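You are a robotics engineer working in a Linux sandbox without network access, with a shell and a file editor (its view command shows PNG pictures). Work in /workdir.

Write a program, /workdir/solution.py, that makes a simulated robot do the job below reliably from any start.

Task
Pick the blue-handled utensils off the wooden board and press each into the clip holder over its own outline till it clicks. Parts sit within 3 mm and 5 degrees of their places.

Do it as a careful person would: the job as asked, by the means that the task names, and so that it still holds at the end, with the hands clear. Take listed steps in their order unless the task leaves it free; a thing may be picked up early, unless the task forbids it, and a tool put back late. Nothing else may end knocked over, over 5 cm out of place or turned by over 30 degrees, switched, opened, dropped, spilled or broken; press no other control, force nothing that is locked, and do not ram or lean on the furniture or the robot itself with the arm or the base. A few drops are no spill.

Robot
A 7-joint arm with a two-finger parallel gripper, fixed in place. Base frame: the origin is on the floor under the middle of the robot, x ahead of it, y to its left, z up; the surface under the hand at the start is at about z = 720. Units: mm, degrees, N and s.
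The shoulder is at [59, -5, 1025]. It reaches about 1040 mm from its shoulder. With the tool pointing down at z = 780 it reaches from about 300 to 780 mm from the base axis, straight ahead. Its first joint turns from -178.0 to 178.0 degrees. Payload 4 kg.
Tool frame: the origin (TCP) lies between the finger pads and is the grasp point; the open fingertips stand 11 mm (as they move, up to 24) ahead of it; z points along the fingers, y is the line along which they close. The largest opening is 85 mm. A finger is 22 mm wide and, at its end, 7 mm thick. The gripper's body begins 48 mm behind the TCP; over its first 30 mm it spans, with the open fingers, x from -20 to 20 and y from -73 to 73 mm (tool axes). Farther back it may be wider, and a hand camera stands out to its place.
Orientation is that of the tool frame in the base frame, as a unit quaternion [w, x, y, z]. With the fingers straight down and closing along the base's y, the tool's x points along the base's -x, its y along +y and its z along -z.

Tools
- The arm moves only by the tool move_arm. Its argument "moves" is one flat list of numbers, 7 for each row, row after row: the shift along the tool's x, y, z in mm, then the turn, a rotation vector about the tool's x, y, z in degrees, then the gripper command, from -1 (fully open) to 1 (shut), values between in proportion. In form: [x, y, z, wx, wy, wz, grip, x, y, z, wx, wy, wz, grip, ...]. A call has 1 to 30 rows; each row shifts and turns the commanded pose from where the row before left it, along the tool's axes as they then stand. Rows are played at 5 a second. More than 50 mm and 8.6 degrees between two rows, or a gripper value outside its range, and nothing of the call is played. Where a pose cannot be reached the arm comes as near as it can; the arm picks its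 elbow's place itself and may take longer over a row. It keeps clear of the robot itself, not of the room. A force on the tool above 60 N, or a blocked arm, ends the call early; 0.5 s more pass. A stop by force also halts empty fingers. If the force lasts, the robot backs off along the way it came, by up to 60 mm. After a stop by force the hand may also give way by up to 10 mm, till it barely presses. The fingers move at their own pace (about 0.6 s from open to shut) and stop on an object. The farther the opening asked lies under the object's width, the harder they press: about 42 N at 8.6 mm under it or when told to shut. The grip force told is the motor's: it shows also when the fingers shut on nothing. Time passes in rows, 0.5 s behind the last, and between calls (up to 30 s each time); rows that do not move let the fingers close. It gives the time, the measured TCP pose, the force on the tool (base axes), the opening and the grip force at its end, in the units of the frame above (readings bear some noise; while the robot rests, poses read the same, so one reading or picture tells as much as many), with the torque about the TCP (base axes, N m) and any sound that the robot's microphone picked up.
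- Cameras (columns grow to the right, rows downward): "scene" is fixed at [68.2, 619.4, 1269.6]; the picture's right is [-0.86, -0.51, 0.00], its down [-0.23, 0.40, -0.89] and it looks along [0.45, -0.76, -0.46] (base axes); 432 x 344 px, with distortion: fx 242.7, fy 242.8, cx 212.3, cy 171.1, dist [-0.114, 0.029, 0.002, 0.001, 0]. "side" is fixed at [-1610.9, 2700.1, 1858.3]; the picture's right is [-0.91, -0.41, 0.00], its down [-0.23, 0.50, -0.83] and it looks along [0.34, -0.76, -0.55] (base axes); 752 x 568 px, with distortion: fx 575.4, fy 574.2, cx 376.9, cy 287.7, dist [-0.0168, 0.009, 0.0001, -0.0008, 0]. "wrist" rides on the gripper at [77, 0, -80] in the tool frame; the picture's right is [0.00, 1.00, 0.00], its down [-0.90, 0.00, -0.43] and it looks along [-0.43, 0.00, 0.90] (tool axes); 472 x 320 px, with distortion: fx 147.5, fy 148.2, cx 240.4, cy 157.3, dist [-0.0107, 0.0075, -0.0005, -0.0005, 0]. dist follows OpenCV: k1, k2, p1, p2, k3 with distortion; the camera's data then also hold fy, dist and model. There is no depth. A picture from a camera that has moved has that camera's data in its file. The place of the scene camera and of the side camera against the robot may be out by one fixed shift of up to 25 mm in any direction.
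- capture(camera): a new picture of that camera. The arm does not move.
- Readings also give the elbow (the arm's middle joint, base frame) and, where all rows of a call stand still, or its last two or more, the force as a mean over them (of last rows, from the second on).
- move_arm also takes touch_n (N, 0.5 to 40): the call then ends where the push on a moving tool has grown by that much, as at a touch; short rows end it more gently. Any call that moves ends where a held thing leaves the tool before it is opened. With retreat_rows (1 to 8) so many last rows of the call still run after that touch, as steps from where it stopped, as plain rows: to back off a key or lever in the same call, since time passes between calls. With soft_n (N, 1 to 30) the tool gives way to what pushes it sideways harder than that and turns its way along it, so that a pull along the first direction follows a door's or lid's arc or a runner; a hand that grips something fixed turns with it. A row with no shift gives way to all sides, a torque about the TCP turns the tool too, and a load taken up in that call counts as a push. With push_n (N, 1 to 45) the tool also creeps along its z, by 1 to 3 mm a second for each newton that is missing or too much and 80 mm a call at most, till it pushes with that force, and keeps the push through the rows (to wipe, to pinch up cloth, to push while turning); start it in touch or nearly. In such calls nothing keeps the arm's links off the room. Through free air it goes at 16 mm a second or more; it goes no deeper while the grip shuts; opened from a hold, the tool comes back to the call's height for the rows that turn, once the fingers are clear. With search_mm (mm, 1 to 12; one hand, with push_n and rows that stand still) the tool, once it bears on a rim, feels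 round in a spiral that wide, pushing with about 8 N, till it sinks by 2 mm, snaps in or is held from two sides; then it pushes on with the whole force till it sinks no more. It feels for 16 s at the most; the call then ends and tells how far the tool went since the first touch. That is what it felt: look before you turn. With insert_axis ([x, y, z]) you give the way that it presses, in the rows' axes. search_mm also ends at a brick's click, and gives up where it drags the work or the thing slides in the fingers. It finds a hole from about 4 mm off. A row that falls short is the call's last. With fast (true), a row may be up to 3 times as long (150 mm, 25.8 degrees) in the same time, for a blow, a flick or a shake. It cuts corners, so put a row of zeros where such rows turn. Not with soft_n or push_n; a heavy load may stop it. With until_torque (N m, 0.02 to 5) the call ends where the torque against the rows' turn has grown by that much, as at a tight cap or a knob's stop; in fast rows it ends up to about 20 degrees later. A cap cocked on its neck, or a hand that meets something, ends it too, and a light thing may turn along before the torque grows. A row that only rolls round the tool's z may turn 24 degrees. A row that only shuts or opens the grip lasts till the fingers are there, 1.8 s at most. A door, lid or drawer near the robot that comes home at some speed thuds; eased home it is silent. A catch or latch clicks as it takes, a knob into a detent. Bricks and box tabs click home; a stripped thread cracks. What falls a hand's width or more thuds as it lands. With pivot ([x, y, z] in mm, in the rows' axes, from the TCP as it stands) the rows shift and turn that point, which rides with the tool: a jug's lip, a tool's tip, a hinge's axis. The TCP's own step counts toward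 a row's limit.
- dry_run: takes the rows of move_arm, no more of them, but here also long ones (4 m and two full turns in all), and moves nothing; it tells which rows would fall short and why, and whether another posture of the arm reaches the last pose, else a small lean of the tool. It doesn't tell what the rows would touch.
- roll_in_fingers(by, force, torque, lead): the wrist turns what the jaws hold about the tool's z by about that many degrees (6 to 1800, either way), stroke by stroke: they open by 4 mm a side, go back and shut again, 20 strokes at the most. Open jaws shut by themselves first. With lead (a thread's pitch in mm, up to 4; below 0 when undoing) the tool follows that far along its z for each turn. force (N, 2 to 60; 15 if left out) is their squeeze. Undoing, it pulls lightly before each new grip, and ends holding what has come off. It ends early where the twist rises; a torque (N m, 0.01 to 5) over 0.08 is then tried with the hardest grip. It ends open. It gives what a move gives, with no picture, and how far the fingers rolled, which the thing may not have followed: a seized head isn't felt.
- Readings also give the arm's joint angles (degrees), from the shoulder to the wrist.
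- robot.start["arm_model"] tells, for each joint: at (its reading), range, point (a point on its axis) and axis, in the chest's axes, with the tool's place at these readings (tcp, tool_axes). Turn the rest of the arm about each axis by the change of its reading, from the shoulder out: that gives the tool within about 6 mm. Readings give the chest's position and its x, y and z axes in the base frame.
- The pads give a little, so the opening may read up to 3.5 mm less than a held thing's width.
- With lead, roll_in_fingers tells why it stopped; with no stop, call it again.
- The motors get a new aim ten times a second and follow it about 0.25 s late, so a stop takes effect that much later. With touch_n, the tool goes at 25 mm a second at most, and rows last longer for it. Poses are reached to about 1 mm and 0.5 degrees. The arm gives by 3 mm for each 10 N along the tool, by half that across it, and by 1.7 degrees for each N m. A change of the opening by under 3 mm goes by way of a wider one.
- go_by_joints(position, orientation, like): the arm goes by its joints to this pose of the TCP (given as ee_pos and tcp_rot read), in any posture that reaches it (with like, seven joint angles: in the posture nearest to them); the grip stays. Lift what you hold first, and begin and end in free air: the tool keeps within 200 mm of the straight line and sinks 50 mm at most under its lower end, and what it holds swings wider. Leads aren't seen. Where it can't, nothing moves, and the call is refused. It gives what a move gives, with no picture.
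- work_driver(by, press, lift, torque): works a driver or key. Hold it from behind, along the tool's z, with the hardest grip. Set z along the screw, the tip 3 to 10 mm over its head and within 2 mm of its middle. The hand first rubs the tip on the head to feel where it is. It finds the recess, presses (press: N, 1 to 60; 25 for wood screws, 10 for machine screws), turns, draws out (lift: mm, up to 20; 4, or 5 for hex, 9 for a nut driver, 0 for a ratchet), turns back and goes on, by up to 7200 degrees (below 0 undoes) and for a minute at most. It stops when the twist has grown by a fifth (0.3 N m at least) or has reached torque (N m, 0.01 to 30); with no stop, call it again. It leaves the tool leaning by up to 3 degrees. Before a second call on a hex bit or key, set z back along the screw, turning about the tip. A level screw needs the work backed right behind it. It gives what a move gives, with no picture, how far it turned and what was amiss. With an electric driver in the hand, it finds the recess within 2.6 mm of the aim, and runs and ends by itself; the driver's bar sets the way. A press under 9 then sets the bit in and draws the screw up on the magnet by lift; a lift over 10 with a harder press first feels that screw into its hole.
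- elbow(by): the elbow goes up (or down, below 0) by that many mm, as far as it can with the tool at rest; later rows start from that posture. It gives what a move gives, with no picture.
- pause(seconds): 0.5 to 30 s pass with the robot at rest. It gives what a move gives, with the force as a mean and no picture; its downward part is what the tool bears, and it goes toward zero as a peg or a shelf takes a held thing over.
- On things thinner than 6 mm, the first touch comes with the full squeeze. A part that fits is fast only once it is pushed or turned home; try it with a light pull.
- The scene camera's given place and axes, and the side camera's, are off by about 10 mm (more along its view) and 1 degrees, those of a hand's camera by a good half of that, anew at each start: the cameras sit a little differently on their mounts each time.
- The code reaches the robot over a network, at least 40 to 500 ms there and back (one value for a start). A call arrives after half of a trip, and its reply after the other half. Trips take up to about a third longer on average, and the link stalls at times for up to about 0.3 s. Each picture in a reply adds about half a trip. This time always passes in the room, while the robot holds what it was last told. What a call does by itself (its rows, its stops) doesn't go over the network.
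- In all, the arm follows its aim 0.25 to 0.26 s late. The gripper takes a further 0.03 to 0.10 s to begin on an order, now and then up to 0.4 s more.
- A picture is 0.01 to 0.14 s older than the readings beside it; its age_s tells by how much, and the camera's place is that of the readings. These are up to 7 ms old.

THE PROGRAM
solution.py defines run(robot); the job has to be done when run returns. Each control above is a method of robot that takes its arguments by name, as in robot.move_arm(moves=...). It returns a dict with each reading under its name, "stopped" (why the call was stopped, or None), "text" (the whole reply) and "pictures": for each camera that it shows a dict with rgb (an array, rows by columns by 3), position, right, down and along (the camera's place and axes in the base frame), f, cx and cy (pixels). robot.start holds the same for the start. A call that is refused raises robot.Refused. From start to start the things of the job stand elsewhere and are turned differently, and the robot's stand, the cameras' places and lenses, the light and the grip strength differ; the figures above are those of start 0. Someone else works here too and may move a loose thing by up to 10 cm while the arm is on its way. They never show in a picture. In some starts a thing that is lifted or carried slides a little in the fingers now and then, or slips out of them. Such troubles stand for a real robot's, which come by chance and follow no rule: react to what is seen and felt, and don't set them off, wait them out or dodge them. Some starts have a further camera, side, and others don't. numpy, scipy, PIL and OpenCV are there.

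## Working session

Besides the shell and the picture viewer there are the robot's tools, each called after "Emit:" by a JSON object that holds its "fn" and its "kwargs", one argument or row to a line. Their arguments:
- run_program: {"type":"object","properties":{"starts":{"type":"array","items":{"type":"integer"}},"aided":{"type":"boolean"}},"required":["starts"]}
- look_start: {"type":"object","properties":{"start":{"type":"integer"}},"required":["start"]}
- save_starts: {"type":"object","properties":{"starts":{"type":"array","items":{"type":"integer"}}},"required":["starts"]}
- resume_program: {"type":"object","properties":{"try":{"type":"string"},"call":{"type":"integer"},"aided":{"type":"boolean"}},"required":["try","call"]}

Start 0 reads:
t: 0.0
ee_pos: [442.0, 126.9, 1015.3]
tcp_rot: [0.0, 0.0, 1.0, 0.0]
contact_force: [0.3, -1.1, 0.0]
moment: [-0.01, -0.01, 0.03]
gripper_width: 85.3
grasp_force: 0.0
joint angles: [-13.6, 19.9, -43.3, 94.1, 14.2, 71.7, 147.5]
elbow: [192.5, -39.9, 1422.6]
chest position: [0.1, -0.1, 1024.9]
chest axes: [[1.0, 0.0, 0.0], [0.0, 1.0, 0.0], [0.0, 0.0, 1.0]]
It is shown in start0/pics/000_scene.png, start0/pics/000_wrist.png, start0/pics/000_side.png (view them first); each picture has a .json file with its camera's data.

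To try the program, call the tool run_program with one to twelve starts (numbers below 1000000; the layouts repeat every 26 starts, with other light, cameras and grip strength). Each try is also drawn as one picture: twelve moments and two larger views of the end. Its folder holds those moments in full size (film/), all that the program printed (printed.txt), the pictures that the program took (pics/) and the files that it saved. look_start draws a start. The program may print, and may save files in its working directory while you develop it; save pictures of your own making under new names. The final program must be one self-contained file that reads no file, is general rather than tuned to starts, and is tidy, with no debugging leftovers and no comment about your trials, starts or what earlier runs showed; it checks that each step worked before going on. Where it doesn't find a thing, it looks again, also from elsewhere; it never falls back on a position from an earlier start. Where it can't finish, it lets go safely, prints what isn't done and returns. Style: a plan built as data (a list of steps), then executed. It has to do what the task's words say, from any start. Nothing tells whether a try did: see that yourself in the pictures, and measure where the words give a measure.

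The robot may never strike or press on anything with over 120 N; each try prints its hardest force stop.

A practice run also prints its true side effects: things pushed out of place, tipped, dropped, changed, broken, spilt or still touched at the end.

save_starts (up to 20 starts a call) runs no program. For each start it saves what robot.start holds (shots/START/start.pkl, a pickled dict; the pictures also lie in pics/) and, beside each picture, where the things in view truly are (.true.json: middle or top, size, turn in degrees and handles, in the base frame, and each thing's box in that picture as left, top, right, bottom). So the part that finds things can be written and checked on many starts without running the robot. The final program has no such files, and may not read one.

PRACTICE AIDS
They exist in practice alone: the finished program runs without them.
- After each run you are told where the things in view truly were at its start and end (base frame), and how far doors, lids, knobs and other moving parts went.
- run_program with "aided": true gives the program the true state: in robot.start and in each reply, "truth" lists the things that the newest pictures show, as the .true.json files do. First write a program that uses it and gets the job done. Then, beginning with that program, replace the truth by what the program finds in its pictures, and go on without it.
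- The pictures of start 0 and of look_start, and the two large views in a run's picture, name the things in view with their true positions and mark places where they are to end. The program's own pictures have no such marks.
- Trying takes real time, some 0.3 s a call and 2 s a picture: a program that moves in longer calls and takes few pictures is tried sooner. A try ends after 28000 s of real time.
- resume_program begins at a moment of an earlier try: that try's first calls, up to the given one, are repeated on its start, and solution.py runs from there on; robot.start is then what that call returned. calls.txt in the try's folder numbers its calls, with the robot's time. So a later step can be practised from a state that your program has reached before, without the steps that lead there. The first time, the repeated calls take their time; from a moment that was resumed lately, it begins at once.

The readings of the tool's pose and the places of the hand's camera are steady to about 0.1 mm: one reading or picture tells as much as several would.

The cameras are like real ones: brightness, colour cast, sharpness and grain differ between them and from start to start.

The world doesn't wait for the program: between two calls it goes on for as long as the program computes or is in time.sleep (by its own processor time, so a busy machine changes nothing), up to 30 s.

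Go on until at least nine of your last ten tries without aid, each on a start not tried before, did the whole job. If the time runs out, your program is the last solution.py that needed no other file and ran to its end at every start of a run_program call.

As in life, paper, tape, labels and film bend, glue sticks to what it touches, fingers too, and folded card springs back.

```bash
cd /workdir; ls -laR . | head -50; cat start0/pics/*.json; nproc; free -g; python3 -V; pip list 2>/dev/null
```

```text
.:
total 16
drwxr-xr-x  4 agent agent 4096 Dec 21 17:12 .
drwxr-xr-x 22 root  root  4096 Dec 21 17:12 ..
drwxr-xr-x  2 agent agent 4096 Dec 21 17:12 pics
drwxr-xr-x  3 agent agent 4096 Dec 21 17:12 start0

./pics:
total 8
drwxr-xr-x 2 agent agent 4096 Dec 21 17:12 .
drwxr-xr-x 4 agent agent 4096 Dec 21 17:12 ..

./start0:
total 12
drwxr-xr-x 3 agent agent 4096 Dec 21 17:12 .
drwxr-xr-x 4 agent agent 4096 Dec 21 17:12 ..
drwxr-xr-x 2 agent agent 4096 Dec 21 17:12 pics

./start0/pics:
total 980
drwxr-xr-x 2 agent agent   4096 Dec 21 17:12 .
drwxr-xr-x 3 agent agent   4096 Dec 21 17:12 ..
-rw-r--r-- 1 agent agent    269 Jan  1  1970 000_scene.json
-rw-r--r-- 1 agent agent 202488 Jan  1  1970 000_scene.png
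-rw-r--r-- 1 agent agent    277 Jan  1  1970 000_side.json
-rw-r--r-- 1 agent agent 593460 Jan  1  1970 000_side.png
-rw-r--r-- 1 agent agent    275 Jan  1  1970 000_wrist.json
-rw-r--r-- 1 agent agent 183457 Jan  1  1970 000_wrist.png
{"position": [68.2, 619.4, 1269.6], "right": [-0.8596, -0.511, 0.0], "down": [-0.2349, 0.3951, -0.8881], "along": [0.4538, -0.7634, -0.4596], "f": 242.7, "cx": 212.3, "cy": 171.1, "fy": 242.8, "dist": [-0.114, 0.029, 0.002, 0.001, 0], "model": "radial", "age_s": 0.021}{"position": [-1610.9, 2700.1, 1858.3], "right": [-0.911, -0.4124, 0.0], "down": [-0.2275, 0.5026, -0.8341], "along": [0.3439, -0.7599, -0.5517], "f": 575.4, "cx": 376.9, "cy": 287.7, "fy": 574.2, "dist": [-0.0168, 0.009, 0.0001, -0.0008, 0], "model": "radial", "age_s": 0.036}{"position": [365.3, 127.3, 1094.6], "right": [-0.0004, 1.0, -0.0004], "down": [0.9021, 0.0006, 0.4315], "along": [0.4315, -0.0002, -0.9021], "f": 147.5, "cx": 240.4, "cy": 157.3, "fy": 148.2, "dist": [-0.0107, 0.0075, -0.0005, -0.0005, 0], "model": "radial", "age_s": 0.019}2
               total        used        free      shared  buff/cache   available
Mem:               3           0           3           0           0           3
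Swap:              0           0           0
Python 3.13.15
```

View /workdir/start0/pics/000_scene.png

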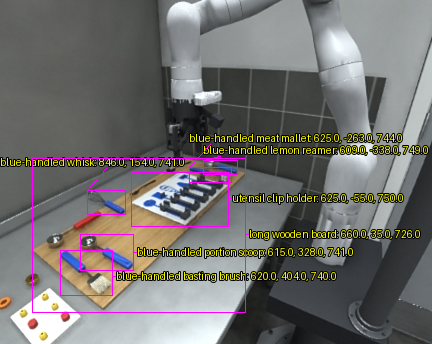

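View /workdir/start0/pics/000_wrist.png

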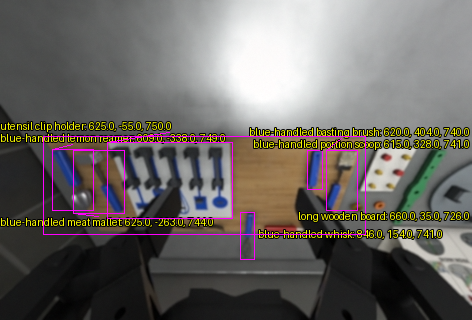

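View /workdir/start0/pics/000_side.png

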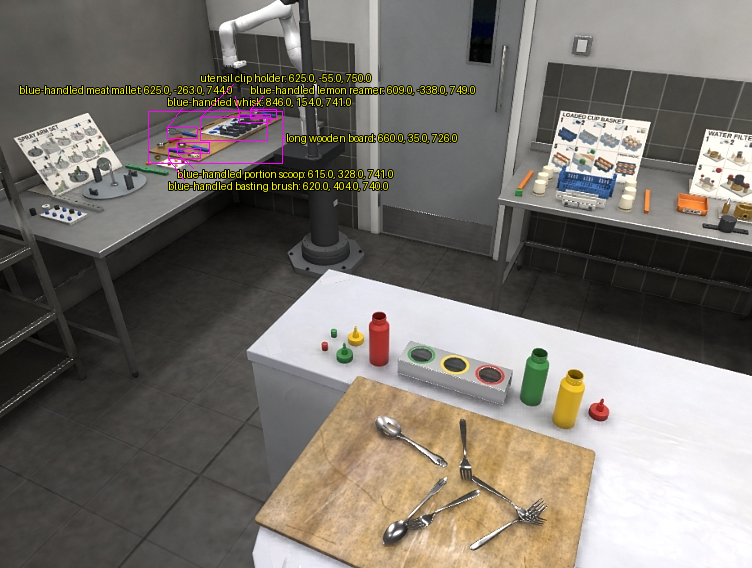

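Emit:
{"fn": "save_starts", "kwargs": {
  "starts": [0,1,2,3,4,5,6,7,8,9,10,11,12]
}}

```text
shots/0: start.pkl, pics/000_scene.true.json, pics/000_wrist.true.json, pics/000_side.true.json
shots/1: start.pkl, pics/000_scene.true.json, pics/000_wrist.true.json, pics/000_side.true.json
shots/2: start.pkl, pics/000_scene.true.json, pics/000_wrist.true.json, pics/000_side.true.json
shots/3: start.pkl, pics/000_scene.true.json, pics/000_wrist.true.json, pics/000_side.true.json
shots/4: start.pkl, pics/000_scene.true.json, pics/000_wrist.true.json, pics/000_side.true.json
shots/5: start.pkl, pics/000_scene.true.json, pics/000_wrist.true.json, pics/000_side.true.json
shots/6: start.pkl, pics/000_scene.true.json, pics/000_wrist.true.json, pics/000_side.true.json
shots/7: start.pkl, pics/000_scene.true.json, pics/000_wrist.true.json, pics/000_side.true.json
shots/8: start.pkl, pics/000_scene.true.json, pics/000_wrist.true.json, pics/000_side.true.json
shots/9: start.pkl, pics/000_scene.true.json, pics/000_wrist.true.json, pics/000_side.true.json
shots/10: start.pkl, pics/000_scene.true.json, pics/000_wrist.true.json, pics/000_side.true.json
shots/11: start.pkl, pics/000_scene.true.json, pics/000_wrist.true.json, pics/000_side.true.json
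shots/12: start.pkl, pics/000_scene.true.json, pics/000_wrist.true.json, pics/000_side.true.json
```

```bash
cd /workdir; ls -R shots | head -40; cat shots/0/pics/*wrist.true.json; python3 -c "
import pickle
d=pickle.load(open('shots/0/start.pkl','rb'))
for k,v in d.items():
    if k!='pictures': print(k,v)
for k,v in d['pictures'].items(): print(k,{a:b for a,b in v.items() if a!='rgb'})
import cv2,scipy,numpy;print(cv2.__version__,scipy.__version__,numpy.__version__)
"
```

```text
shots:
0
1
10
11
12
2
3
4
5
6
7
8
9

shots/0:
pics
start.pkl

shots/0/pics:
000_scene.json
000_scene.png
000_scene.true.json
000_side.json
000_side.png
000_side.true.json
000_wrist.json
000_wrist.png
000_wrist.true.json

shots/1:
pics
start.pkl

shots/1/pics:
000_scene.json
000_scene.png
000_scene.true.json
000_side.json
000_side.png
{"time_s": 0.0, "things": [{"name": "blue-handled portion scoop", "centre": [615.0, 328.0, 741.0], "size": [48.0, 199.0, 28.0], "yaw": -87.0, "tilt": 4, "foot_top_z": [720.0, 762.0], "box": [307, 150, 322, 189]}, {"name": "blue-handled basting brush", "centre": [620.0, 404.0, 740.0], "size": [38.0, 209.0, 17.0], "yaw": 88.0, "tilt": 0, "foot_top_z": [732.0, 749.0], "box": [326, 150, 357, 210]}, {"name": "blue-handled whisk", "centre": [846.0, 154.0, 741.0], "size": [42.0, 228.0, 42.0], "yaw": -93.0, "tilt": 0, "foot_top_z": [720.0, 762.0], "box": [240, 212, 254, 259]}, {"name": "blue-handled lemon reamer", "centre": [609.0, -338.0, 749.0], "size": [42.0, 184.0, 42.0], "yaw": -87.0, "tilt": 5, "foot_top_z": [719.0, 778.0], "box": [52, 149, 93, 210]}, {"name": "blue-handled meat mallet", "centre": [625.0, -263.0, 744.0], "size": [44.0, 208.0, 28.0], "yaw": 92.0, "tilt": 2, "foot_top_z": [726.0, 761.0], "box": [73, 150, 124, 213]}, {"name": "utensil clip holder", "centre":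 [625.0, -55.0, 750.0], "size": [310.0, 260.0, 36.0], "yaw": -90.0, "tilt": 0, "foot_top_z": [732.0, 768.0], "box": [107, 142, 232, 218]}, {"name": "long wooden board", "centre": [660.0, 35.0, 726.0], "size": [820.0, 350.0, 12.0], "yaw": -90.0, "tilt": 0, "foot_top_z": [720.0, 732.0], "box": [43, 136, 365, 234]}]}stopped None
text t: 0.0
ee_pos: [442.0, 126.9, 1015.3]
tcp_rot: [0.0, 0.0, 1.0, 0.0]
contact_force: [0.3, -1.1, 0.0]
moment: [-0.01, -0.01, 0.03]
gripper_width: 85.3
grasp_force: 0.0
joint angles: [-13.6, 19.9, -43.3, 94.1, 14.2, 71.7, 147.5]
elbow: [192.5, -39.9, 1422.6]
chest position: [0.1, -0.1, 1024.9]
chest axes: [[1.0, 0.0, 0.0], [0.0, 1.0, 0.0], [0.0, 0.0, 1.0]]
t 0.0
ee_pos [442.0, 126.9, 1015.3]
tcp_rot [0.0, 0.0, 1.0, 0.0]
contact_force [0.3, -1.1, 0.0]
moment [-0.01, -0.01, 0.03]
gripper_width 85.3
grasp_force 0.0
joint angles [-13.6, 19.9, -43.3, 94.1, 14.2, 71.7, 147.5]
elbow [192.5, -39.9, 1422.6]
chest position [0.1, -0.1, 1024.9]
chest axes [[1.0, 0.0, 0.0], [0.0, 1.0, 0.0], [0.0, 0.0, 1.0]]
arm_model {'at': [-13.57, 19.88, -43.29, 94.09, 14.2, 71.69, 147.48], 'range': [[-175.0, 175.0], [-126.0, 126.0], [-175.0, 175.0], [2.0, 145.0], [-175.0, 175.0], [-117.0, 117.0], [-175.0, 175.0]], 'point': [[60.0, 0.0, -128.4], [58.7, -5.2, 0.0], [126.8, -28.2, 197.8], [193.4, -39.5, 397.2], [357.4, 72.4, 333.2], [442.1, 126.6, 300.0], [442.0, 126.8, 132.5]], 'axis': [[0.0, 0.0, 1.0], [0.2345, 0.9721, 0.0], [-0.3305, 0.0797, -0.9404], [-0.4561, 0.8588, 0.2331], [-0.8006, -0.5104, 0.3139], [-0.5375, 0.8432, 0.0002], [-0.0002, -0.0003, 1.0]], 'slides': [False, False, False, False, False, False, False], 'tcp': [442.0, 126.8, -9.5], 'tool_axes': [[-1.0, 0.0001, -0.0002], [0.0001, 1.0, 0.0003], [0.0002, 0.0003, -1.0]]}
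scene {'position': array([  68.2,  619.4, 1269.6]), 'right': array([-0.8596, -0.511 ,  0.    ]), 'down': array([-0.2349,  0.3951, -0.8881]), 'along': array([ 0.4538, -0.7634, -0.4596]), 'f': 242.7, 'cx': 212.3, 'cy': 171.1, 'fy': 242.8, 'dist': array([-0.114,  0.029,  0.002,  0.001,  0.   ]), 'model': 'radial', 'age_s': 0.021}
wrist {'position': array([ 365.3,  127.3, 1094.6]), 'right': array([-4.e-04,  1.e+00, -4.e-04]), 'down': array([9.021e-01, 6.000e-04, 4.315e-01]), 'along': array([ 4.315e-01, -2.000e-04, -9.021e-01]), 'f': 147.5, 'cx': 240.4, 'cy': 157.3, 'fy': 148.2, 'dist': array([-0.0107,  0.0075, -0.0005, -0.0005,  0.    ]), 'model': 'radial', 'age_s': 0.019}
side {'position': array([-1610.9,  2700.1,  1858.3]), 'right': array([-0.911 , -0.4124,  0.    ]), 'down': array([-0.2275,  0.5026, -0.8341]), 'along': array([ 0.3439, -0.7599, -0.5517]), 'f': 575.4, 'cx': 376.9, 'cy': 287.7, 'fy': 574.2, 'dist': array([-0.0168,  0.009 ,  0.0001, -0.0008,  0.    ]), 'model': 'radial', 'age_s': 0.036}
4.12.0 1.16.1 2.3.5
```

Emit:
{"fn": "save_starts", "kwargs": {
  "starts": [13,14,15,16,17,18,19,20,21,22,23,24,25]
}}

```text
shots/13: start.pkl, pics/000_scene.true.json, pics/000_wrist.true.json, pics/000_side.true.json
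shots/14: start.pkl, pics/000_scene.true.json, pics/000_wrist.true.json, pics/000_side.true.json
shots/15: start.pkl, pics/000_scene.true.json, pics/000_wrist.true.json, pics/000_side.true.json
shots/16: start.pkl, pics/000_scene.true.json, pics/000_wrist.true.json, pics/000_side.true.json
shots/17: start.pkl, pics/000_scene.true.json, pics/000_wrist.true.json, pics/000_side.true.json
shots/18: start.pkl, pics/000_scene.true.json, pics/000_wrist.true.json, pics/000_side.true.json
shots/19: start.pkl, pics/000_scene.true.json, pics/000_wrist.true.json, pics/000_side.true.json
shots/20: start.pkl, pics/000_scene.true.json, pics/000_wrist.true.json, pics/000_side.true.json
shots/21: start.pkl, pics/000_scene.true.json, pics/000_wrist.true.json, pics/000_side.true.json
shots/22: start.pkl, pics/000_scene.true.json, pics/000_wrist.true.json, pics/000_side.true.json
shots/23: start.pkl, pics/000_scene.true.json, pics/000_wrist.true.json, pics/000_side.true.json
shots/24: start.pkl, pics/000_scene.true.json, pics/000_wrist.true.json, pics/000_side.true.json
shots/25: start.pkl, pics/000_scene.true.json, pics/000_wrist.true.json, pics/000_side.true.json
```

```bash
cd /workdir; python3 -c "
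import pickle,json,glob
for s in range(26):
    d=pickle.load(open(f'shots/{s}/start.pkl','rb'))
    print('==',s,d['ee_pos'],d['tcp_rot'],list(d['pictures']), d['chest position'], d['pictures']['wrist']['rgb'].shape, d['pictures']['wrist']['f'],d['pictures']['scene']['rgb'].shape,d['pictures']['scene']['position'])
    seen={}
    for f in glob.glob(f'shots/{s}/pics/*.true.json'):
        for t in json.load(open(f))['things']: seen[t['name']]=t
    for n,t in sorted(seen.items()): print('   ',n,t['centre'],t['size'],t['yaw'],t['tilt'],t['foot_top_z'], {k:v for k,v in t.items() if k not in ('name','centre','size','yaw','tilt','foot_top_z','box')})
"
```

```text
== 0 [442.0, 126.9, 1015.3] [0.0, 0.0, 1.0, 0.0] ['scene', 'wrist', 'side'] [0.1, -0.1, 1024.9] (320, 472, 3) 147.5 (344, 432, 3) [  68.2  619.4 1269.6]
    blue-handled basting brush [620.0, 404.0, 740.0] [38.0, 209.0, 17.0] 88.0 0 [732.0, 749.0] {}
    blue-handled lemon reamer [609.0, -338.0, 749.0] [42.0, 184.0, 42.0] -87.0 5 [719.0, 778.0] {}
    blue-handled meat mallet [625.0, -263.0, 744.0] [44.0, 208.0, 28.0] 92.0 2 [726.0, 761.0] {}
    blue-handled portion scoop [615.0, 328.0, 741.0] [48.0, 199.0, 28.0] -87.0 4 [720.0, 762.0] {}
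    blue-handled whisk [846.0, 154.0, 741.0] [42.0, 228.0, 42.0] -93.0 0 [720.0, 762.0] {}
    long wooden board [660.0, 35.0, 726.0] [820.0, 350.0, 12.0] -90.0 0 [720.0, 732.0] {}
    utensil clip holder [625.0, -55.0, 750.0] [310.0, 260.0, 36.0] -90.0 0 [732.0, 768.0] {}
== 1 [357.6, -239.1, 973.7] [0.0, 0.0, 1.0, 0.0] ['scene', 'wrist', 'side'] [-0.1, -0.2, 1024.9] (320, 472, 3) 147.5 (344, 432, 3) [  59.1  618.9 1424.4]
    blue-handled basting brush [620.0, 254.0, 740.0] [38.0, 209.0, 17.0] 88.0 0 [732.0, 749.0] {}
    blue-handled lemon reamer [609.0, -488.0, 749.0] [42.0, 184.0, 42.0] -87.0 5 [719.0, 778.0] {}
    blue-handled meat mallet [625.0, -413.0, 744.0] [44.0, 208.0, 28.0] 92.0 2 [726.0, 761.0] {}
    blue-handled portion scoop [525.0, 8.0, 735.0] [48.0, 199.0, 28.0] 78.0 0 [720.0, 749.0] {}
    blue-handled whisk [631.0, 102.0, 747.0] [42.0, 228.0, 42.0] 93.0 4 [719.0, 776.0] {}
    long wooden board [660.0, -115.0, 726.0] [820.0, 350.0, 12.0] -90.0 0 [720.0, 732.0] {}
    utensil clip holder [625.0, -205.0, 750.0] [310.0, 260.0, 36.0] -90.0 0 [732.0, 768.0] {}
== 2 [529.0, -124.1, 985.6] [0.0, 0.0, 1.0, 0.0] ['scene', 'wrist', 'side'] [0.0, 0.0, 1024.6] (320, 472, 3) 147.5 (344, 432, 3) [  78.   480.8 1420.7]
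    blue-handled basting brush [620.0, 354.0, 740.0] [38.0, 209.0, 17.0] 88.0 0 [732.0, 749.0] {}
    blue-handled lemon reamer [594.0, -442.0, 737.0] [42.0, 184.0, 42.0] 93.0 5 [707.0, 766.0] {}
    blue-handled meat mallet [625.0, -313.0, 744.0] [44.0, 208.0, 28.0] 92.0 2 [726.0, 761.0] {}
    blue-handled portion scoop [615.0, 278.0, 741.0] [48.0, 199.0, 28.0] -87.0 4 [720.0, 762.0] {}
    blue-handled whisk [631.0, 202.0, 747.0] [42.0, 228.0, 42.0] 93.0 4 [719.0, 776.0] {}
    dessert fork [802.0, -60.0, 742.0] [170.0, 23.0, 20.0] 93.0 0 [732.0, 752.0] {}
    long wooden board [660.0, -15.0, 726.0] [820.0, 350.0, 12.0] -90.0 0 [720.0, 732.0] {}
    soup spoon [795.0, -310.0, 738.0] [175.0, 42.0, 14.0] 84.0 0 [731.0, 746.0] {}
    utensil clip holder [625.0, -105.0, 750.0] [310.0, 260.0, 36.0] -90.0 0 [732.0, 768.0] {}
== 3 [347.5, 301.2, 1081.1] [0.0, 0.0, 1.0, 0.0] ['scene', 'wrist', 'side'] [0.2, -0.0, 1024.7] (320, 472, 3) 147.5 (344, 432, 3) [ 405.3  621.9 1268.9]
    blue-handled basting brush [620.0, 454.0, 740.0] [38.0, 209.0, 17.0] 88.0 0 [732.0, 749.0] {}
    blue-handled lemon reamer [609.0, -288.0, 749.0] [42.0, 184.0, 42.0] -87.0 5 [719.0, 778.0] {}
    blue-handled meat mallet [541.0, -211.0, 740.0] [44.0, 208.0, 28.0] 81.0 4 [720.0, 761.0] {}
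    blue-handled portion scoop [615.0, 378.0, 741.0] [48.0, 199.0, 28.0] -87.0 4 [720.0, 762.0] {}
    blue-handled whisk [520.0, 263.0, 742.0] [42.0, 228.0, 42.0] 92.0 1 [720.0, 764.0] {}
== 4 [339.0, 328.6, 979.9] [0.0, 0.0, 1.0, 0.0] ['scene', 'wrist', 'side'] [0.1, 0.0, 1024.7] (320, 472, 3) 147.5 (344, 432, 3) [ 413.2  490.  1405.4]
    blue-handled basting brush [620.0, 504.0, 740.0] [38.0, 209.0, 17.0] 88.0 0 [732.0, 749.0] {}
    blue-handled lemon reamer [658.0, -313.0, 737.0] [42.0, 184.0, 42.0] -89.0 5 [707.0, 766.0] {}
    blue-handled meat mallet [625.0, -163.0, 744.0] [44.0, 208.0, 28.0] 92.0 2 [726.0, 761.0] {}
    blue-handled portion scoop [615.0, 428.0, 741.0] [48.0, 199.0, 28.0] -87.0 4 [720.0, 762.0] {}
    blue-handled whisk [631.0, 352.0, 747.0] [42.0, 228.0, 42.0] 93.0 4 [719.0, 776.0] {}
    rinse nozzle [579.0, 609.0, 735.0] [14.0, 14.0, 23.0] 0.0 0 [724.0, 747.0] {}
    small end plug [533.0, 609.0, 735.0] [18.0, 18.0, 23.0] 0.0 0 [724.0, 747.0] {}
== 5 [405.8, 172.8, 1017.1] [0.0, 0.0, 1.0, 0.0] ['scene', 'wrist', 'side'] [-0.3, -0.1, 1024.8] (320, 472, 3) 147.5 (344, 432, 3) [  70.8  483.4 1418. ]
    blue-handled basting brush [570.0, 254.0, 740.0] [38.0, 209.0, 17.0] 88.0 0 [732.0, 749.0] {}
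    blue-handled lemon reamer [559.0, -488.0, 749.0] [42.0, 184.0, 42.0] -87.0 5 [719.0, 778.0] {}
    blue-handled meat mallet [575.0, -413.0, 744.0] [44.0, 208.0, 28.0] 92.0 2 [726.0, 761.0] {}
    blue-handled portion scoop [565.0, 178.0, 741.0] [48.0, 199.0, 28.0] -87.0 4 [720.0, 762.0] {}
    blue-handled whisk [470.0, 29.0, 742.0] [42.0, 228.0, 42.0] 97.0 1 [720.0, 764.0] {}
    brass thumb nut [665.0, 350.0, 729.0] [32.0, 32.0, 18.0] 0.0 0 [720.0, 738.0] {}
    red-handled portion scoop [745.0, 160.0, 741.0] [48.0, 199.0, 28.0] 4.0 4 [720.0, 762.0] {}
    rinse nozzle [575.0, 411.0, 735.0] [14.0, 14.0, 23.0] 0.0 0 [724.0, 747.0] {}
    rinse nozzle block [529.0, 385.0, 726.0] [96.0, 138.0, 13.0] -90.0 0 [720.0, 733.0] {}
    small end plug [529.0, 411.0, 735.0] [18.0, 18.0, 23.0] 0.0 0 [724.0, 747.0] {}
== 6 [499.7, 76.4, 1053.8] [0.0, 0.0, 1.0, 0.0] ['scene', 'wrist', 'side'] [-0.1, 0.1, 1024.9] (320, 472, 3) 147.5 (344, 432, 3) [ 250.9  487.2 1260. ]
    blue-handled basting brush [670.0, 354.0, 740.0] [38.0, 209.0, 17.0] 88.0 0 [732.0, 749.0] {}
    blue-handled lemon reamer [659.0, -388.0, 749.0] [42.0, 184.0, 42.0] -87.0 5 [719.0, 778.0] {}
    blue-handled meat mallet [675.0, -313.0, 744.0] [44.0, 208.0, 28.0] 92.0 2 [726.0, 761.0] {}
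    blue-handled portion scoop [665.0, 278.0, 741.0] [48.0, 199.0, 28.0] -87.0 4 [720.0, 762.0] {}
    blue-handled whisk [460.0, 132.0, 741.0] [42.0, 228.0, 42.0] 99.0 0 [720.0, 762.0] {}
    long wooden board [710.0, -15.0, 726.0] [820.0, 350.0, 12.0] -90.0 0 [720.0, 732.0] {}
    utensil clip holder [675.0, -105.0, 750.0] [310.0, 260.0, 36.0] -90.0 0 [732.0, 768.0] {}
== 7 [430.6, 259.0, 984.5] [0.0, 0.0, 1.0, 0.0] ['scene', 'wrist', 'side'] [0.2, 0.1, 1024.9] (320, 472, 3) 147.5 (344, 432, 3) [  81.4  632.  1264.7]
    blue-handled basting brush [644.0, 295.0, 740.0] [38.0, 209.0, 17.0] -88.0 0 [732.0, 749.0] {}
    blue-handled lemon reamer [609.0, -438.0, 749.0] [42.0, 184.0, 42.0] -87.0 5 [719.0, 778.0] {}
    blue-handled meat mallet [625.0, -363.0, 744.0] [44.0, 208.0, 28.0] 92.0 2 [726.0, 761.0] {}
    blue-handled portion scoop [615.0, 228.0, 741.0] [48.0, 199.0, 28.0] -87.0 4 [720.0, 762.0] {}
    blue-handled whisk [356.0, -16.0, 735.0] [42.0, 228.0, 42.0] 81.0 4 [707.0, 764.0] {}
    brass thumb nut [715.0, 400.0, 729.0] [32.0, 32.0, 18.0] 0.0 0 [720.0, 738.0] {}
    red-handled portion scoop [795.0, 210.0, 741.0] [48.0, 199.0, 28.0] 4.0 4 [720.0, 762.0] {}
    rinse arm [650.0, 552.0, 727.0] [268.0, 36.0, 15.0] 2.0 0 [720.0, 735.0] {}
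    rinse nozzle [533.0, 461.0, 735.0] [14.0, 14.0, 23.0] 0.0 0 [724.0, 747.0] {}
    rinse nozzle block [579.0, 435.0, 726.0] [96.0, 138.0, 13.0] -90.0 0 [720.0, 733.0] {}
    small end plug [579.0, 461.0, 735.0] [18.0, 18.0, 23.0] 0.0 0 [724.0, 747.0] {}
    thrust ring [710.0, 475.0, 724.0] [28.0, 28.0, 9.0] 0.0 0 [720.0, 729.0] {}
== 8 [459.6, 17.4, 1069.7] [0.0, 0.0, 1.0, 0.0] ['scene', 'wrist', 'side'] [-0.2, 0.0, 1024.7] (320, 472, 3) 147.5 (344, 432, 3) [  73.3  489.3 1411.2]
    blue-handled basting brush [620.0, 404.0, 740.0] [38.0, 209.0, 17.0] 88.0 0 [732.0, 749.0] {}
    blue-handled lemon reamer [586.0, -390.0, 741.0] [42.0, 184.0, 42.0] 105.0 0 [719.0, 762.0] {}
    blue-handled meat mallet [625.0, -263.0, 744.0] [44.0, 208.0, 28.0] 92.0 2 [726.0, 761.0] {}
    blue-handled portion scoop [615.0, 328.0, 741.0] [48.0, 199.0, 28.0] -87.0 4 [720.0, 762.0] {}
    blue-handled whisk [631.0, 252.0, 747.0] [42.0, 228.0, 42.0] 93.0 4 [719.0, 776.0] {}
    long wooden board [660.0, 35.0, 726.0] [820.0, 350.0, 12.0] -90.0 0 [720.0, 732.0] {}
    utensil clip holder [625.0, -55.0, 750.0] [310.0, 260.0, 36.0] -90.0 0 [732.0, 768.0] {}
== 9 [488.5, -237.8, 1053.5] [0.0, 0.0, 1.0, 0.0] ['scene', 'wrist', 'side'] [0.0, -0.1, 1024.9] (320, 472, 3) 147.5 (344, 432, 3) [  64.   622.4 1416.5]
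    blue-handled basting brush [495.0, 378.0, 740.0] [38.0, 209.0, 17.0] 81.0 0 [732.0, 749.0] {}
    blue-handled lemon reamer [559.0, -388.0, 749.0] [42.0, 184.0, 42.0] -87.0 5 [719.0, 778.0] {}
    blue-handled meat mallet [575.0, -313.0, 744.0] [44.0, 208.0, 28.0] 92.0 2 [726.0, 761.0] {}
    blue-handled portion scoop [565.0, 278.0, 741.0] [48.0, 199.0, 28.0] -87.0 4 [720.0, 762.0] {}
    blue-handled whisk [581.0, 202.0, 747.0] [42.0, 228.0, 42.0] 93.0 4 [719.0, 776.0] {}
    long wooden board [610.0, -15.0, 726.0] [820.0, 350.0, 12.0] -90.0 0 [720.0, 732.0] {}
    soup spoon [745.0, -310.0, 738.0] [175.0, 42.0, 14.0] 84.0 0 [731.0, 746.0] {}
    utensil clip holder [575.0, -105.0, 750.0] [310.0, 260.0, 36.0] -90.0 0 [732.0, 768.0] {}
== 10 [490.8, 30.2, 1048.9] [0.0, 0.0, 1.0, 0.0] ['scene', 'wrist', 'side'] [-0.1, -0.1, 1024.7] (320, 472, 3) 147.5 (344, 432, 3) [  80.4  631.  1270. ]
    blue-handled basting brush [670.0, 454.0, 740.0] [38.0, 209.0, 17.0] 88.0 0 [732.0, 749.0] {}
    blue-handled lemon reamer [659.0, -288.0, 749.0] [42.0, 184.0, 42.0] -87.0 5 [719.0, 778.0] {}
    blue-handled meat mallet [675.0, -213.0, 744.0] [44.0, 208.0, 28.0] 92.0 2 [726.0, 761.0] {}
    blue-handled portion scoop [665.0, 378.0, 741.0] [48.0, 199.0, 28.0] -87.0 4 [720.0, 762.0] {}
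    blue-handled whisk [532.0, 220.0, 741.0] [42.0, 228.0, 42.0] 103.0 0 [720.0, 762.0] {}
    long wooden board [710.0, 85.0, 726.0] [820.0, 350.0, 12.0] -90.0 0 [720.0, 732.0] {}
    utensil clip holder [675.0, -5.0, 750.0] [310.0, 260.0, 36.0] -90.0 0 [732.0, 768.0] {}
== 11 [459.2, -28.4, 1063.9] [0.001, 0.001, 1.0, 0.0] ['scene', 'wrist', 'side'] [0.1, -0.0, 1024.8] (320, 472, 3) 147.5 (344, 432, 3) [ 238.7  630.4 1412.4]
    blue-handled basting brush [620.0, 404.0, 740.0] [38.0, 209.0, 17.0] 88.0 0 [732.0, 749.0] {}
    blue-handled lemon reamer [609.0, -338.0, 749.0] [42.0, 184.0, 42.0] -87.0 5 [719.0, 778.0] {}
    blue-handled meat mallet [625.0, -263.0, 744.0] [44.0, 208.0, 28.0] 92.0 2 [726.0, 761.0] {}
    blue-handled portion scoop [615.0, 328.0, 741.0] [48.0, 199.0, 28.0] -87.0 4 [720.0, 762.0] {}
    blue-handled whisk [438.0, 175.0, 741.0] [42.0, 228.0, 42.0] 102.0 0 [720.0, 762.0] {}
    long wooden board [660.0, 35.0, 726.0] [820.0, 350.0, 12.0] -90.0 0 [720.0, 732.0] {}
    utensil clip holder [625.0, -55.0, 750.0] [310.0, 260.0, 36.0] -90.0 0 [732.0, 768.0] {}
== 12 [426.6, 171.4, 1033.2] [0.0, 0.0, 1.0, 0.0] ['scene', 'wrist', 'side'] [-0.1, 0.1, 1024.8] (320, 472, 3) 147.5 (344, 432, 3) [ 406.6  621.5 1254.6]
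    blue-handled basting brush [620.0, 404.0, 740.0] [38.0, 209.0, 17.0] 88.0 0 [732.0, 749.0] {}
    blue-handled lemon reamer [609.0, -338.0, 749.0] [42.0, 184.0, 42.0] -87.0 5 [719.0, 778.0] {}
    blue-handled meat mallet [625.0, -263.0, 744.0] [44.0, 208.0, 28.0] 92.0 2 [726.0, 761.0] {}
    blue-handled portion scoop [615.0, 328.0, 741.0] [48.0, 199.0, 28.0] -87.0 4 [720.0, 762.0] {}
    blue-handled whisk [438.0, 201.0, 741.0] [42.0, 228.0, 42.0] 60.0 0 [720.0, 762.0] {}
    long wooden board [660.0, 35.0, 726.0] [820.0, 350.0, 12.0] -90.0 0 [720.0, 732.0] {}
    utensil clip holder [625.0, -55.0, 750.0] [310.0, 260.0, 36.0] -90.0 0 [732.0, 768.0] {}
== 13 [207.8, -408.0, 1013.0] [0.0, 0.0, 1.0, 0.0] ['scene', 'wrist', 'side'] [-0.0, -0.2, 1024.7] (320, 472, 3) 147.5 (344, 432, 3) [ 393.6 -634.1 1251.9]
    blue-handled basting brush [598.0, -467.0, 740.0] [38.0, 209.0, 17.0] 51.0 0 [732.0, 749.0] {}
    blue-handled lemon reamer [141.0, -755.0, 741.0] [42.0, 184.0, 42.0] 61.0 0 [719.0, 762.0] {}
    blue-handled meat mallet [256.0, -699.0, 744.0] [44.0, 208.0, 28.0] 47.0 2 [726.0, 761.0] {}
    blue-handled portion scoop [627.0, -147.0, 735.0] [48.0, 199.0, 28.0] 3.0 0 [720.0, 749.0] {}
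    blue-handled whisk [624.0, -338.0, 747.0] [42.0, 228.0, 42.0] 48.0 4 [719.0, 776.0] {}
    long wooden board [491.0, -513.0, 726.0] [820.0, 350.0, 12.0] -135.0 0 [720.0, 732.0] {}
    utensil clip holder [403.0, -552.0, 750.0] [310.0, 260.0, 36.0] -135.0 0 [732.0, 768.0] {}
== 14 [508.8, -190.7, 1048.0] [0.0, 0.0, 1.0, 0.0] ['scene', 'wrist', 'side'] [-0.1, 0.1, 1024.8] (320, 472, 3) 147.5 (344, 432, 3) [ 232.6  475.2 1413. ]
    blue-handled basting brush [580.0, 401.0, 740.0] [38.0, 209.0, 17.0] -93.0 0 [732.0, 749.0] {}
    blue-handled lemon reamer [659.0, -338.0, 749.0] [42.0, 184.0, 42.0] -87.0 5 [719.0, 778.0] {}
    blue-handled meat mallet [675.0, -263.0, 744.0] [44.0, 208.0, 28.0] 92.0 2 [726.0, 761.0] {}
    blue-handled portion scoop [665.0, 328.0, 741.0] [48.0, 199.0, 28.0] -87.0 4 [720.0, 762.0] {}
    blue-handled whisk [681.0, 252.0, 747.0] [42.0, 228.0, 42.0] 93.0 4 [719.0, 776.0] {}
    long wooden board [710.0, 35.0, 726.0] [820.0, 350.0, 12.0] -90.0 0 [720.0, 732.0] {}
    utensil clip holder [675.0, -55.0, 750.0] [310.0, 260.0, 36.0] -90.0 0 [732.0, 768.0] {}
== 15 [471.6, -270.6, 1028.5] [0.0, 0.0, 1.0, 0.0] ['scene', 'wrist', 'side'] [0.1, 0.2, 1024.8] (320, 472, 3) 147.5 (344, 432, 3) [  74.   477.7 1258.9]
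    blue-handled basting brush [655.0, 360.0, 740.0] [38.0, 209.0, 17.0] 91.0 0 [732.0, 749.0] {}
    blue-handled lemon reamer [645.0, -444.0, 737.0] [42.0, 184.0, 42.0] -91.0 5 [707.0, 766.0] {}
    blue-handled meat mallet [675.0, -313.0, 744.0] [44.0, 208.0, 28.0] 92.0 2 [726.0, 761.0] {}
    blue-handled portion scoop [665.0, 278.0, 741.0] [48.0, 199.0, 28.0] -87.0 4 [720.0, 762.0] {}
    blue-handled whisk [681.0, 202.0, 747.0] [42.0, 228.0, 42.0] 93.0 4 [719.0, 776.0] {}
    utensil clip holder [675.0, -105.0, 750.0] [310.0, 260.0, 36.0] -90.0 0 [732.0, 768.0] {}
== 16 [488.8, 73.0, 1009.7] [0.001, 0.0, 1.0, 0.0] ['scene', 'wrist', 'side'] [-0.2, 0.0, 1024.8] (320, 472, 3) 147.5 (344, 432, 3) [  78.2  634.7 1257.8]
    blue-handled basting brush [670.0, 404.0, 740.0] [38.0, 209.0, 17.0] 88.0 0 [732.0, 749.0] {}
    blue-handled lemon reamer [659.0, -338.0, 749.0] [42.0, 184.0, 42.0] -87.0 5 [719.0, 778.0] {}
    blue-handled meat mallet [675.0, -263.0, 744.0] [44.0, 208.0, 28.0] 92.0 2 [726.0, 761.0] {}
    blue-handled portion scoop [665.0, 328.0, 741.0] [48.0, 199.0, 28.0] -87.0 4 [720.0, 762.0] {}
    blue-handled whisk [681.0, 252.0, 747.0] [42.0, 228.0, 42.0] 93.0 4 [719.0, 776.0] {}
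    long wooden board [710.0, 35.0, 726.0] [820.0, 350.0, 12.0] -90.0 0 [720.0, 732.0] {}
    utensil clip holder [675.0, -55.0, 750.0] [310.0, 260.0, 36.0] -90.0 0 [732.0, 768.0] {}
== 17 [444.8, -116.8, 1075.5] [0.0, 0.0, 1.0, 0.0] ['scene', 'wrist', 'side'] [-0.1, 0.2, 1024.7] (320, 472, 3) 147.5 (344, 432, 3) [  75.8  471.4 1270.9]
    blue-handled basting brush [670.0, 304.0, 740.0] [38.0, 209.0, 17.0] 88.0 0 [732.0, 749.0] {}
    blue-handled lemon reamer [659.0, -438.0, 749.0] [42.0, 184.0, 42.0] -87.0 5 [719.0, 778.0] {}
    blue-handled meat mallet [675.0, -363.0, 744.0] [44.0, 208.0, 28.0] 92.0 2 [726.0, 761.0] {}
    blue-handled portion scoop [665.0, 228.0, 741.0] [48.0, 199.0, 28.0] -87.0 4 [720.0, 762.0] {}
    blue-handled whisk [681.0, 152.0, 747.0] [42.0, 228.0, 42.0] 93.0 4 [719.0, 776.0] {}
    long wooden board [710.0, -65.0, 726.0] [820.0, 350.0, 12.0] -90.0 0 [720.0, 732.0] {}
    utensil clip holder [675.0, -155.0, 750.0] [310.0, 260.0, 36.0] -90.0 0 [732.0, 768.0] {}
== 18 [296.5, 351.3, 1070.5] [0.0, 0.0, 1.0, 0.0] ['scene', 'wrist', 'side'] [0.0, -0.1, 1024.7] (320, 472, 3) 147.5 (344, 432, 3) [ 401.1  478.2 1248.3]
    blue-handled basting brush [620.0, 404.0, 740.0] [38.0, 209.0, 17.0] 88.0 0 [732.0, 749.0] {}
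    blue-handled lemon reamer [609.0, -338.0, 749.0] [42.0, 184.0, 42.0] -87.0 5 [719.0, 778.0] {}
    blue-handled meat mallet [625.0, -263.0, 744.0] [44.0, 208.0, 28.0] 92.0 2 [726.0, 761.0] {}
    blue-handled portion scoop [615.0, 328.0, 741.0] [48.0, 199.0, 28.0] -87.0 4 [720.0, 762.0] {}
    blue-handled whisk [631.0, 252.0, 747.0] [42.0, 228.0, 42.0] 93.0 4 [719.0, 776.0] {}
    small end plug [533.0, 509.0, 735.0] [18.0, 18.0, 23.0] 0.0 0 [724.0, 747.0] {}
== 19 [466.7, -278.3, 1020.1] [0.001, 0.0, 1.0, 0.0] ['scene', 'wrist', 'side'] [-0.1, 0.0, 1024.7] (320, 472, 3) 147.5 (344, 432, 3) [ 233.4  627.5 1411.7]
    blue-handled basting brush [670.0, 354.0, 740.0] [38.0, 209.0, 17.0] 88.0 0 [732.0, 749.0] {}
    blue-handled lemon reamer [659.0, -388.0, 749.0] [42.0, 184.0, 42.0] -87.0 5 [719.0, 778.0] {}
    blue-handled meat mallet [675.0, -313.0, 744.0] [44.0, 208.0, 28.0] 92.0 2 [726.0, 761.0] {}
    blue-handled portion scoop [665.0, 278.0, 741.0] [48.0, 199.0, 28.0] -87.0 4 [720.0, 762.0] {}
    blue-handled whisk [681.0, 202.0, 747.0] [42.0, 228.0, 42.0] 93.0 4 [719.0, 776.0] {}
    utensil clip holder [675.0, -105.0, 750.0] [310.0, 260.0, 36.0] -90.0 0 [732.0, 768.0] {}
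== 20 [429.8, 163.5, 1069.3] [0.0, 0.0, 1.0, 0.0] ['scene', 'wrist', 'side'] [0.1, -0.1, 1024.6] (320, 472, 3) 147.5 (344, 432, 3) [ 249.7  629.3 1264.6]
    blue-handled basting brush [670.0, 404.0, 740.0] [38.0, 209.0, 17.0] 88.0 0 [732.0, 749.0] {}
    blue-handled lemon reamer [659.0, -338.0, 749.0] [42.0, 184.0, 42.0] -87.0 5 [719.0, 778.0] {}
    blue-handled meat mallet [675.0, -263.0, 744.0] [44.0, 208.0, 28.0] 92.0 2 [726.0, 761.0] {}
    blue-handled portion scoop [665.0, 328.0, 741.0] [48.0, 199.0, 28.0] -87.0 4 [720.0, 762.0] {}
    blue-handled whisk [681.0, 252.0, 747.0] [42.0, 228.0, 42.0] 93.0 4 [719.0, 776.0] {}
== 21 [371.4, 270.8, 1029.4] [0.0, 0.0, 1.0, 0.0] ['scene', 'wrist', 'side'] [-0.1, 0.1, 1024.8] (320, 472, 3) 147.5 (344, 432, 3) [ 419.2  481.3 1412.1]
    blue-handled basting brush [670.0, 304.0, 740.0] [38.0, 209.0, 17.0] 88.0 0 [732.0, 749.0] {}
    blue-handled lemon reamer [659.0, -438.0, 749.0] [42.0, 184.0, 42.0] -87.0 5 [719.0, 778.0] {}
    blue-handled meat mallet [675.0, -363.0, 744.0] [44.0, 208.0, 28.0] 92.0 2 [726.0, 761.0] {}
    blue-handled portion scoop [665.0, 228.0, 741.0] [48.0, 199.0, 28.0] -87.0 4 [720.0, 762.0] {}
    blue-handled whisk [681.0, 152.0, 747.0] [42.0, 228.0, 42.0] 93.0 4 [719.0, 776.0] {}
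    rinse nozzle [675.0, 409.0, 735.0] [14.0, 14.0, 23.0] 0.0 0 [724.0, 747.0] {}
    rinse nozzle block [629.0, 435.0, 726.0] [96.0, 138.0, 13.0] -90.0 0 [720.0, 733.0] {}
    small end plug [629.0, 461.0, 735.0] [18.0, 18.0, 23.0] 0.0 0 [724.0, 747.0] {}
== 22 [495.2, -226.9, 1020.2] [0.001, 0.0, 1.0, -0.001] ['scene', 'wrist', 'side'] [-0.2, 0.0, 1024.8] (320, 472, 3) 147.5 (344, 432, 3) [ 417.8  481.4 1411.3]
    blue-handled basting brush [620.0, 404.0, 740.0] [38.0, 209.0, 17.0] 88.0 0 [732.0, 749.0] {}
    blue-handled lemon reamer [609.0, -338.0, 749.0] [42.0, 184.0, 42.0] -87.0 5 [719.0, 778.0] {}
    blue-handled meat mallet [625.0, -263.0, 744.0] [44.0, 208.0, 28.0] 92.0 2 [726.0, 761.0] {}
    blue-handled portion scoop [615.0, 328.0, 741.0] [48.0, 199.0, 28.0] -87.0 4 [720.0, 762.0] {}
    blue-handled whisk [631.0, 252.0, 747.0] [42.0, 228.0, 42.0] 93.0 4 [719.0, 776.0] {}
    long wooden board [660.0, 35.0, 726.0] [820.0, 350.0, 12.0] -90.0 0 [720.0, 732.0] {}
    soup spoon [795.0, -260.0, 738.0] [175.0, 42.0, 14.0] 84.0 0 [731.0, 746.0] {}
    utensil clip holder [625.0, -55.0, 750.0] [310.0, 260.0, 36.0] -90.0 0 [732.0, 768.0] {}
== 23 [500.6, -211.3, 974.6] [0.0, 0.0, 1.0, 0.0] ['scene', 'wrist', 'side'] [0.1, -0.0, 1024.7] (320, 472, 3) 147.5 (344, 432, 3) [ 229.5  625.7 1411.6]
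    blue-handled basting brush [670.0, 354.0, 740.0] [38.0, 209.0, 17.0] 88.0 0 [732.0, 749.0] {}
    blue-handled lemon reamer [659.0, -388.0, 749.0] [42.0, 184.0, 42.0] -87.0 5 [719.0, 778.0] {}
    blue-handled meat mallet [675.0, -313.0, 744.0] [44.0, 208.0, 28.0] 92.0 2 [726.0, 761.0] {}
    blue-handled portion scoop [665.0, 278.0, 741.0] [48.0, 199.0, 28.0] -87.0 4 [720.0, 762.0] {}
    blue-handled whisk [681.0, 202.0, 747.0] [42.0, 228.0, 42.0] 93.0 4 [719.0, 776.0] {}
    long wooden board [710.0, -15.0, 726.0] [820.0, 350.0, 12.0] -90.0 0 [720.0, 732.0] {}
    soup spoon [845.0, -310.0, 738.0] [175.0, 42.0, 14.0] 84.0 0 [731.0, 746.0] {}
    utensil clip holder [675.0, -105.0, 750.0] [310.0, 260.0, 36.0] -90.0 0 [732.0, 768.0] {}
== 24 [528.6, -126.9, 1005.3] [0.0, 0.0, 1.0, 0.0] ['scene', 'wrist', 'side'] [-0.0, -0.1, 1024.8] (320, 472, 3) 147.5 (344, 432, 3) [ 226.9  617.8 1419.1]
    blue-handled basting brush [670.0, 354.0, 740.0] [38.0, 209.0, 17.0] 88.0 0 [732.0, 749.0] {}
    blue-handled lemon reamer [659.0, -388.0, 749.0] [42.0, 184.0, 42.0] -87.0 5 [719.0, 778.0] {}
    blue-handled meat mallet [675.0, -313.0, 744.0] [44.0, 208.0, 28.0] 92.0 2 [726.0, 761.0] {}
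    blue-handled portion scoop [665.0, 278.0, 741.0] [48.0, 199.0, 28.0] -87.0 4 [720.0, 762.0] {}
    blue-handled whisk [681.0, 202.0, 747.0] [42.0, 228.0, 42.0] 93.0 4 [719.0, 776.0] {}
    dessert fork [852.0, -60.0, 742.0] [170.0, 23.0, 20.0] 93.0 0 [732.0, 752.0] {}
    long wooden board [710.0, -15.0, 726.0] [820.0, 350.0, 12.0] -90.0 0 [720.0, 732.0] {}
    soup spoon [845.0, -310.0, 738.0] [175.0, 42.0, 14.0] 84.0 0 [731.0, 746.0] {}
    utensil clip holder [675.0, -105.0, 750.0] [310.0, 260.0, 36.0] -90.0 0 [732.0, 768.0] {}
== 25 [459.6, 22.8, 1065.9] [0.0, 0.0, 1.0, 0.0] ['scene', 'wrist', 'side'] [-0.2, -0.1, 1025.0] (320, 472, 3) 147.5 (344, 432, 3) [ 244.8  623.4 1265.3]
    blue-handled basting brush [670.0, 354.0, 740.0] [38.0, 209.0, 17.0] 88.0 0 [732.0, 749.0] {}
    blue-handled lemon reamer [659.0, -388.0, 749.0] [42.0, 184.0, 42.0] -87.0 5 [719.0, 778.0] {}
    blue-handled meat mallet [675.0, -313.0, 744.0] [44.0, 208.0, 28.0] 92.0 2 [726.0, 761.0] {}
    blue-handled portion scoop [665.0, 278.0, 741.0] [48.0, 199.0, 28.0] -87.0 4 [720.0, 762.0] {}
    blue-handled whisk [681.0, 202.0, 747.0] [42.0, 228.0, 42.0] 93.0 4 [719.0, 776.0] {}
    long wooden board [710.0, -15.0, 726.0] [820.0, 350.0, 12.0] -90.0 0 [720.0, 732.0] {}
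    utensil clip holder [675.0, -105.0, 750.0] [310.0, 260.0, 36.0] -90.0 0 [732.0, 768.0] {}
```

```bash
cd /workdir; mkdir -p tmp; python3 -c "
import cv2,numpy as np
for k,ss in enumerate([range(0,9),range(9,18),range(18,26)]):
    ims=[cv2.imread(f'shots/{s}/pics/000_wrist.png') for s in ss]
    while len(ims)<9: ims.append(ims[0]*0)
    cv2.imwrite(f'tmp/w{k}.png',np.vstack([np.hstack(ims[i*3:i*3+3]) for i in range(3)]))
    ims=[cv2.imread(f'shots/{s}/pics/000_scene.png') for s in ss]
    while len(ims)<9: ims.append(ims[0]*0)
    cv2.imwrite(f'tmp/s{k}.png',np.vstack([np.hstack(ims[i*3:i*3+3]) for i in range(3)]))
"
```

```text
(no output)
```

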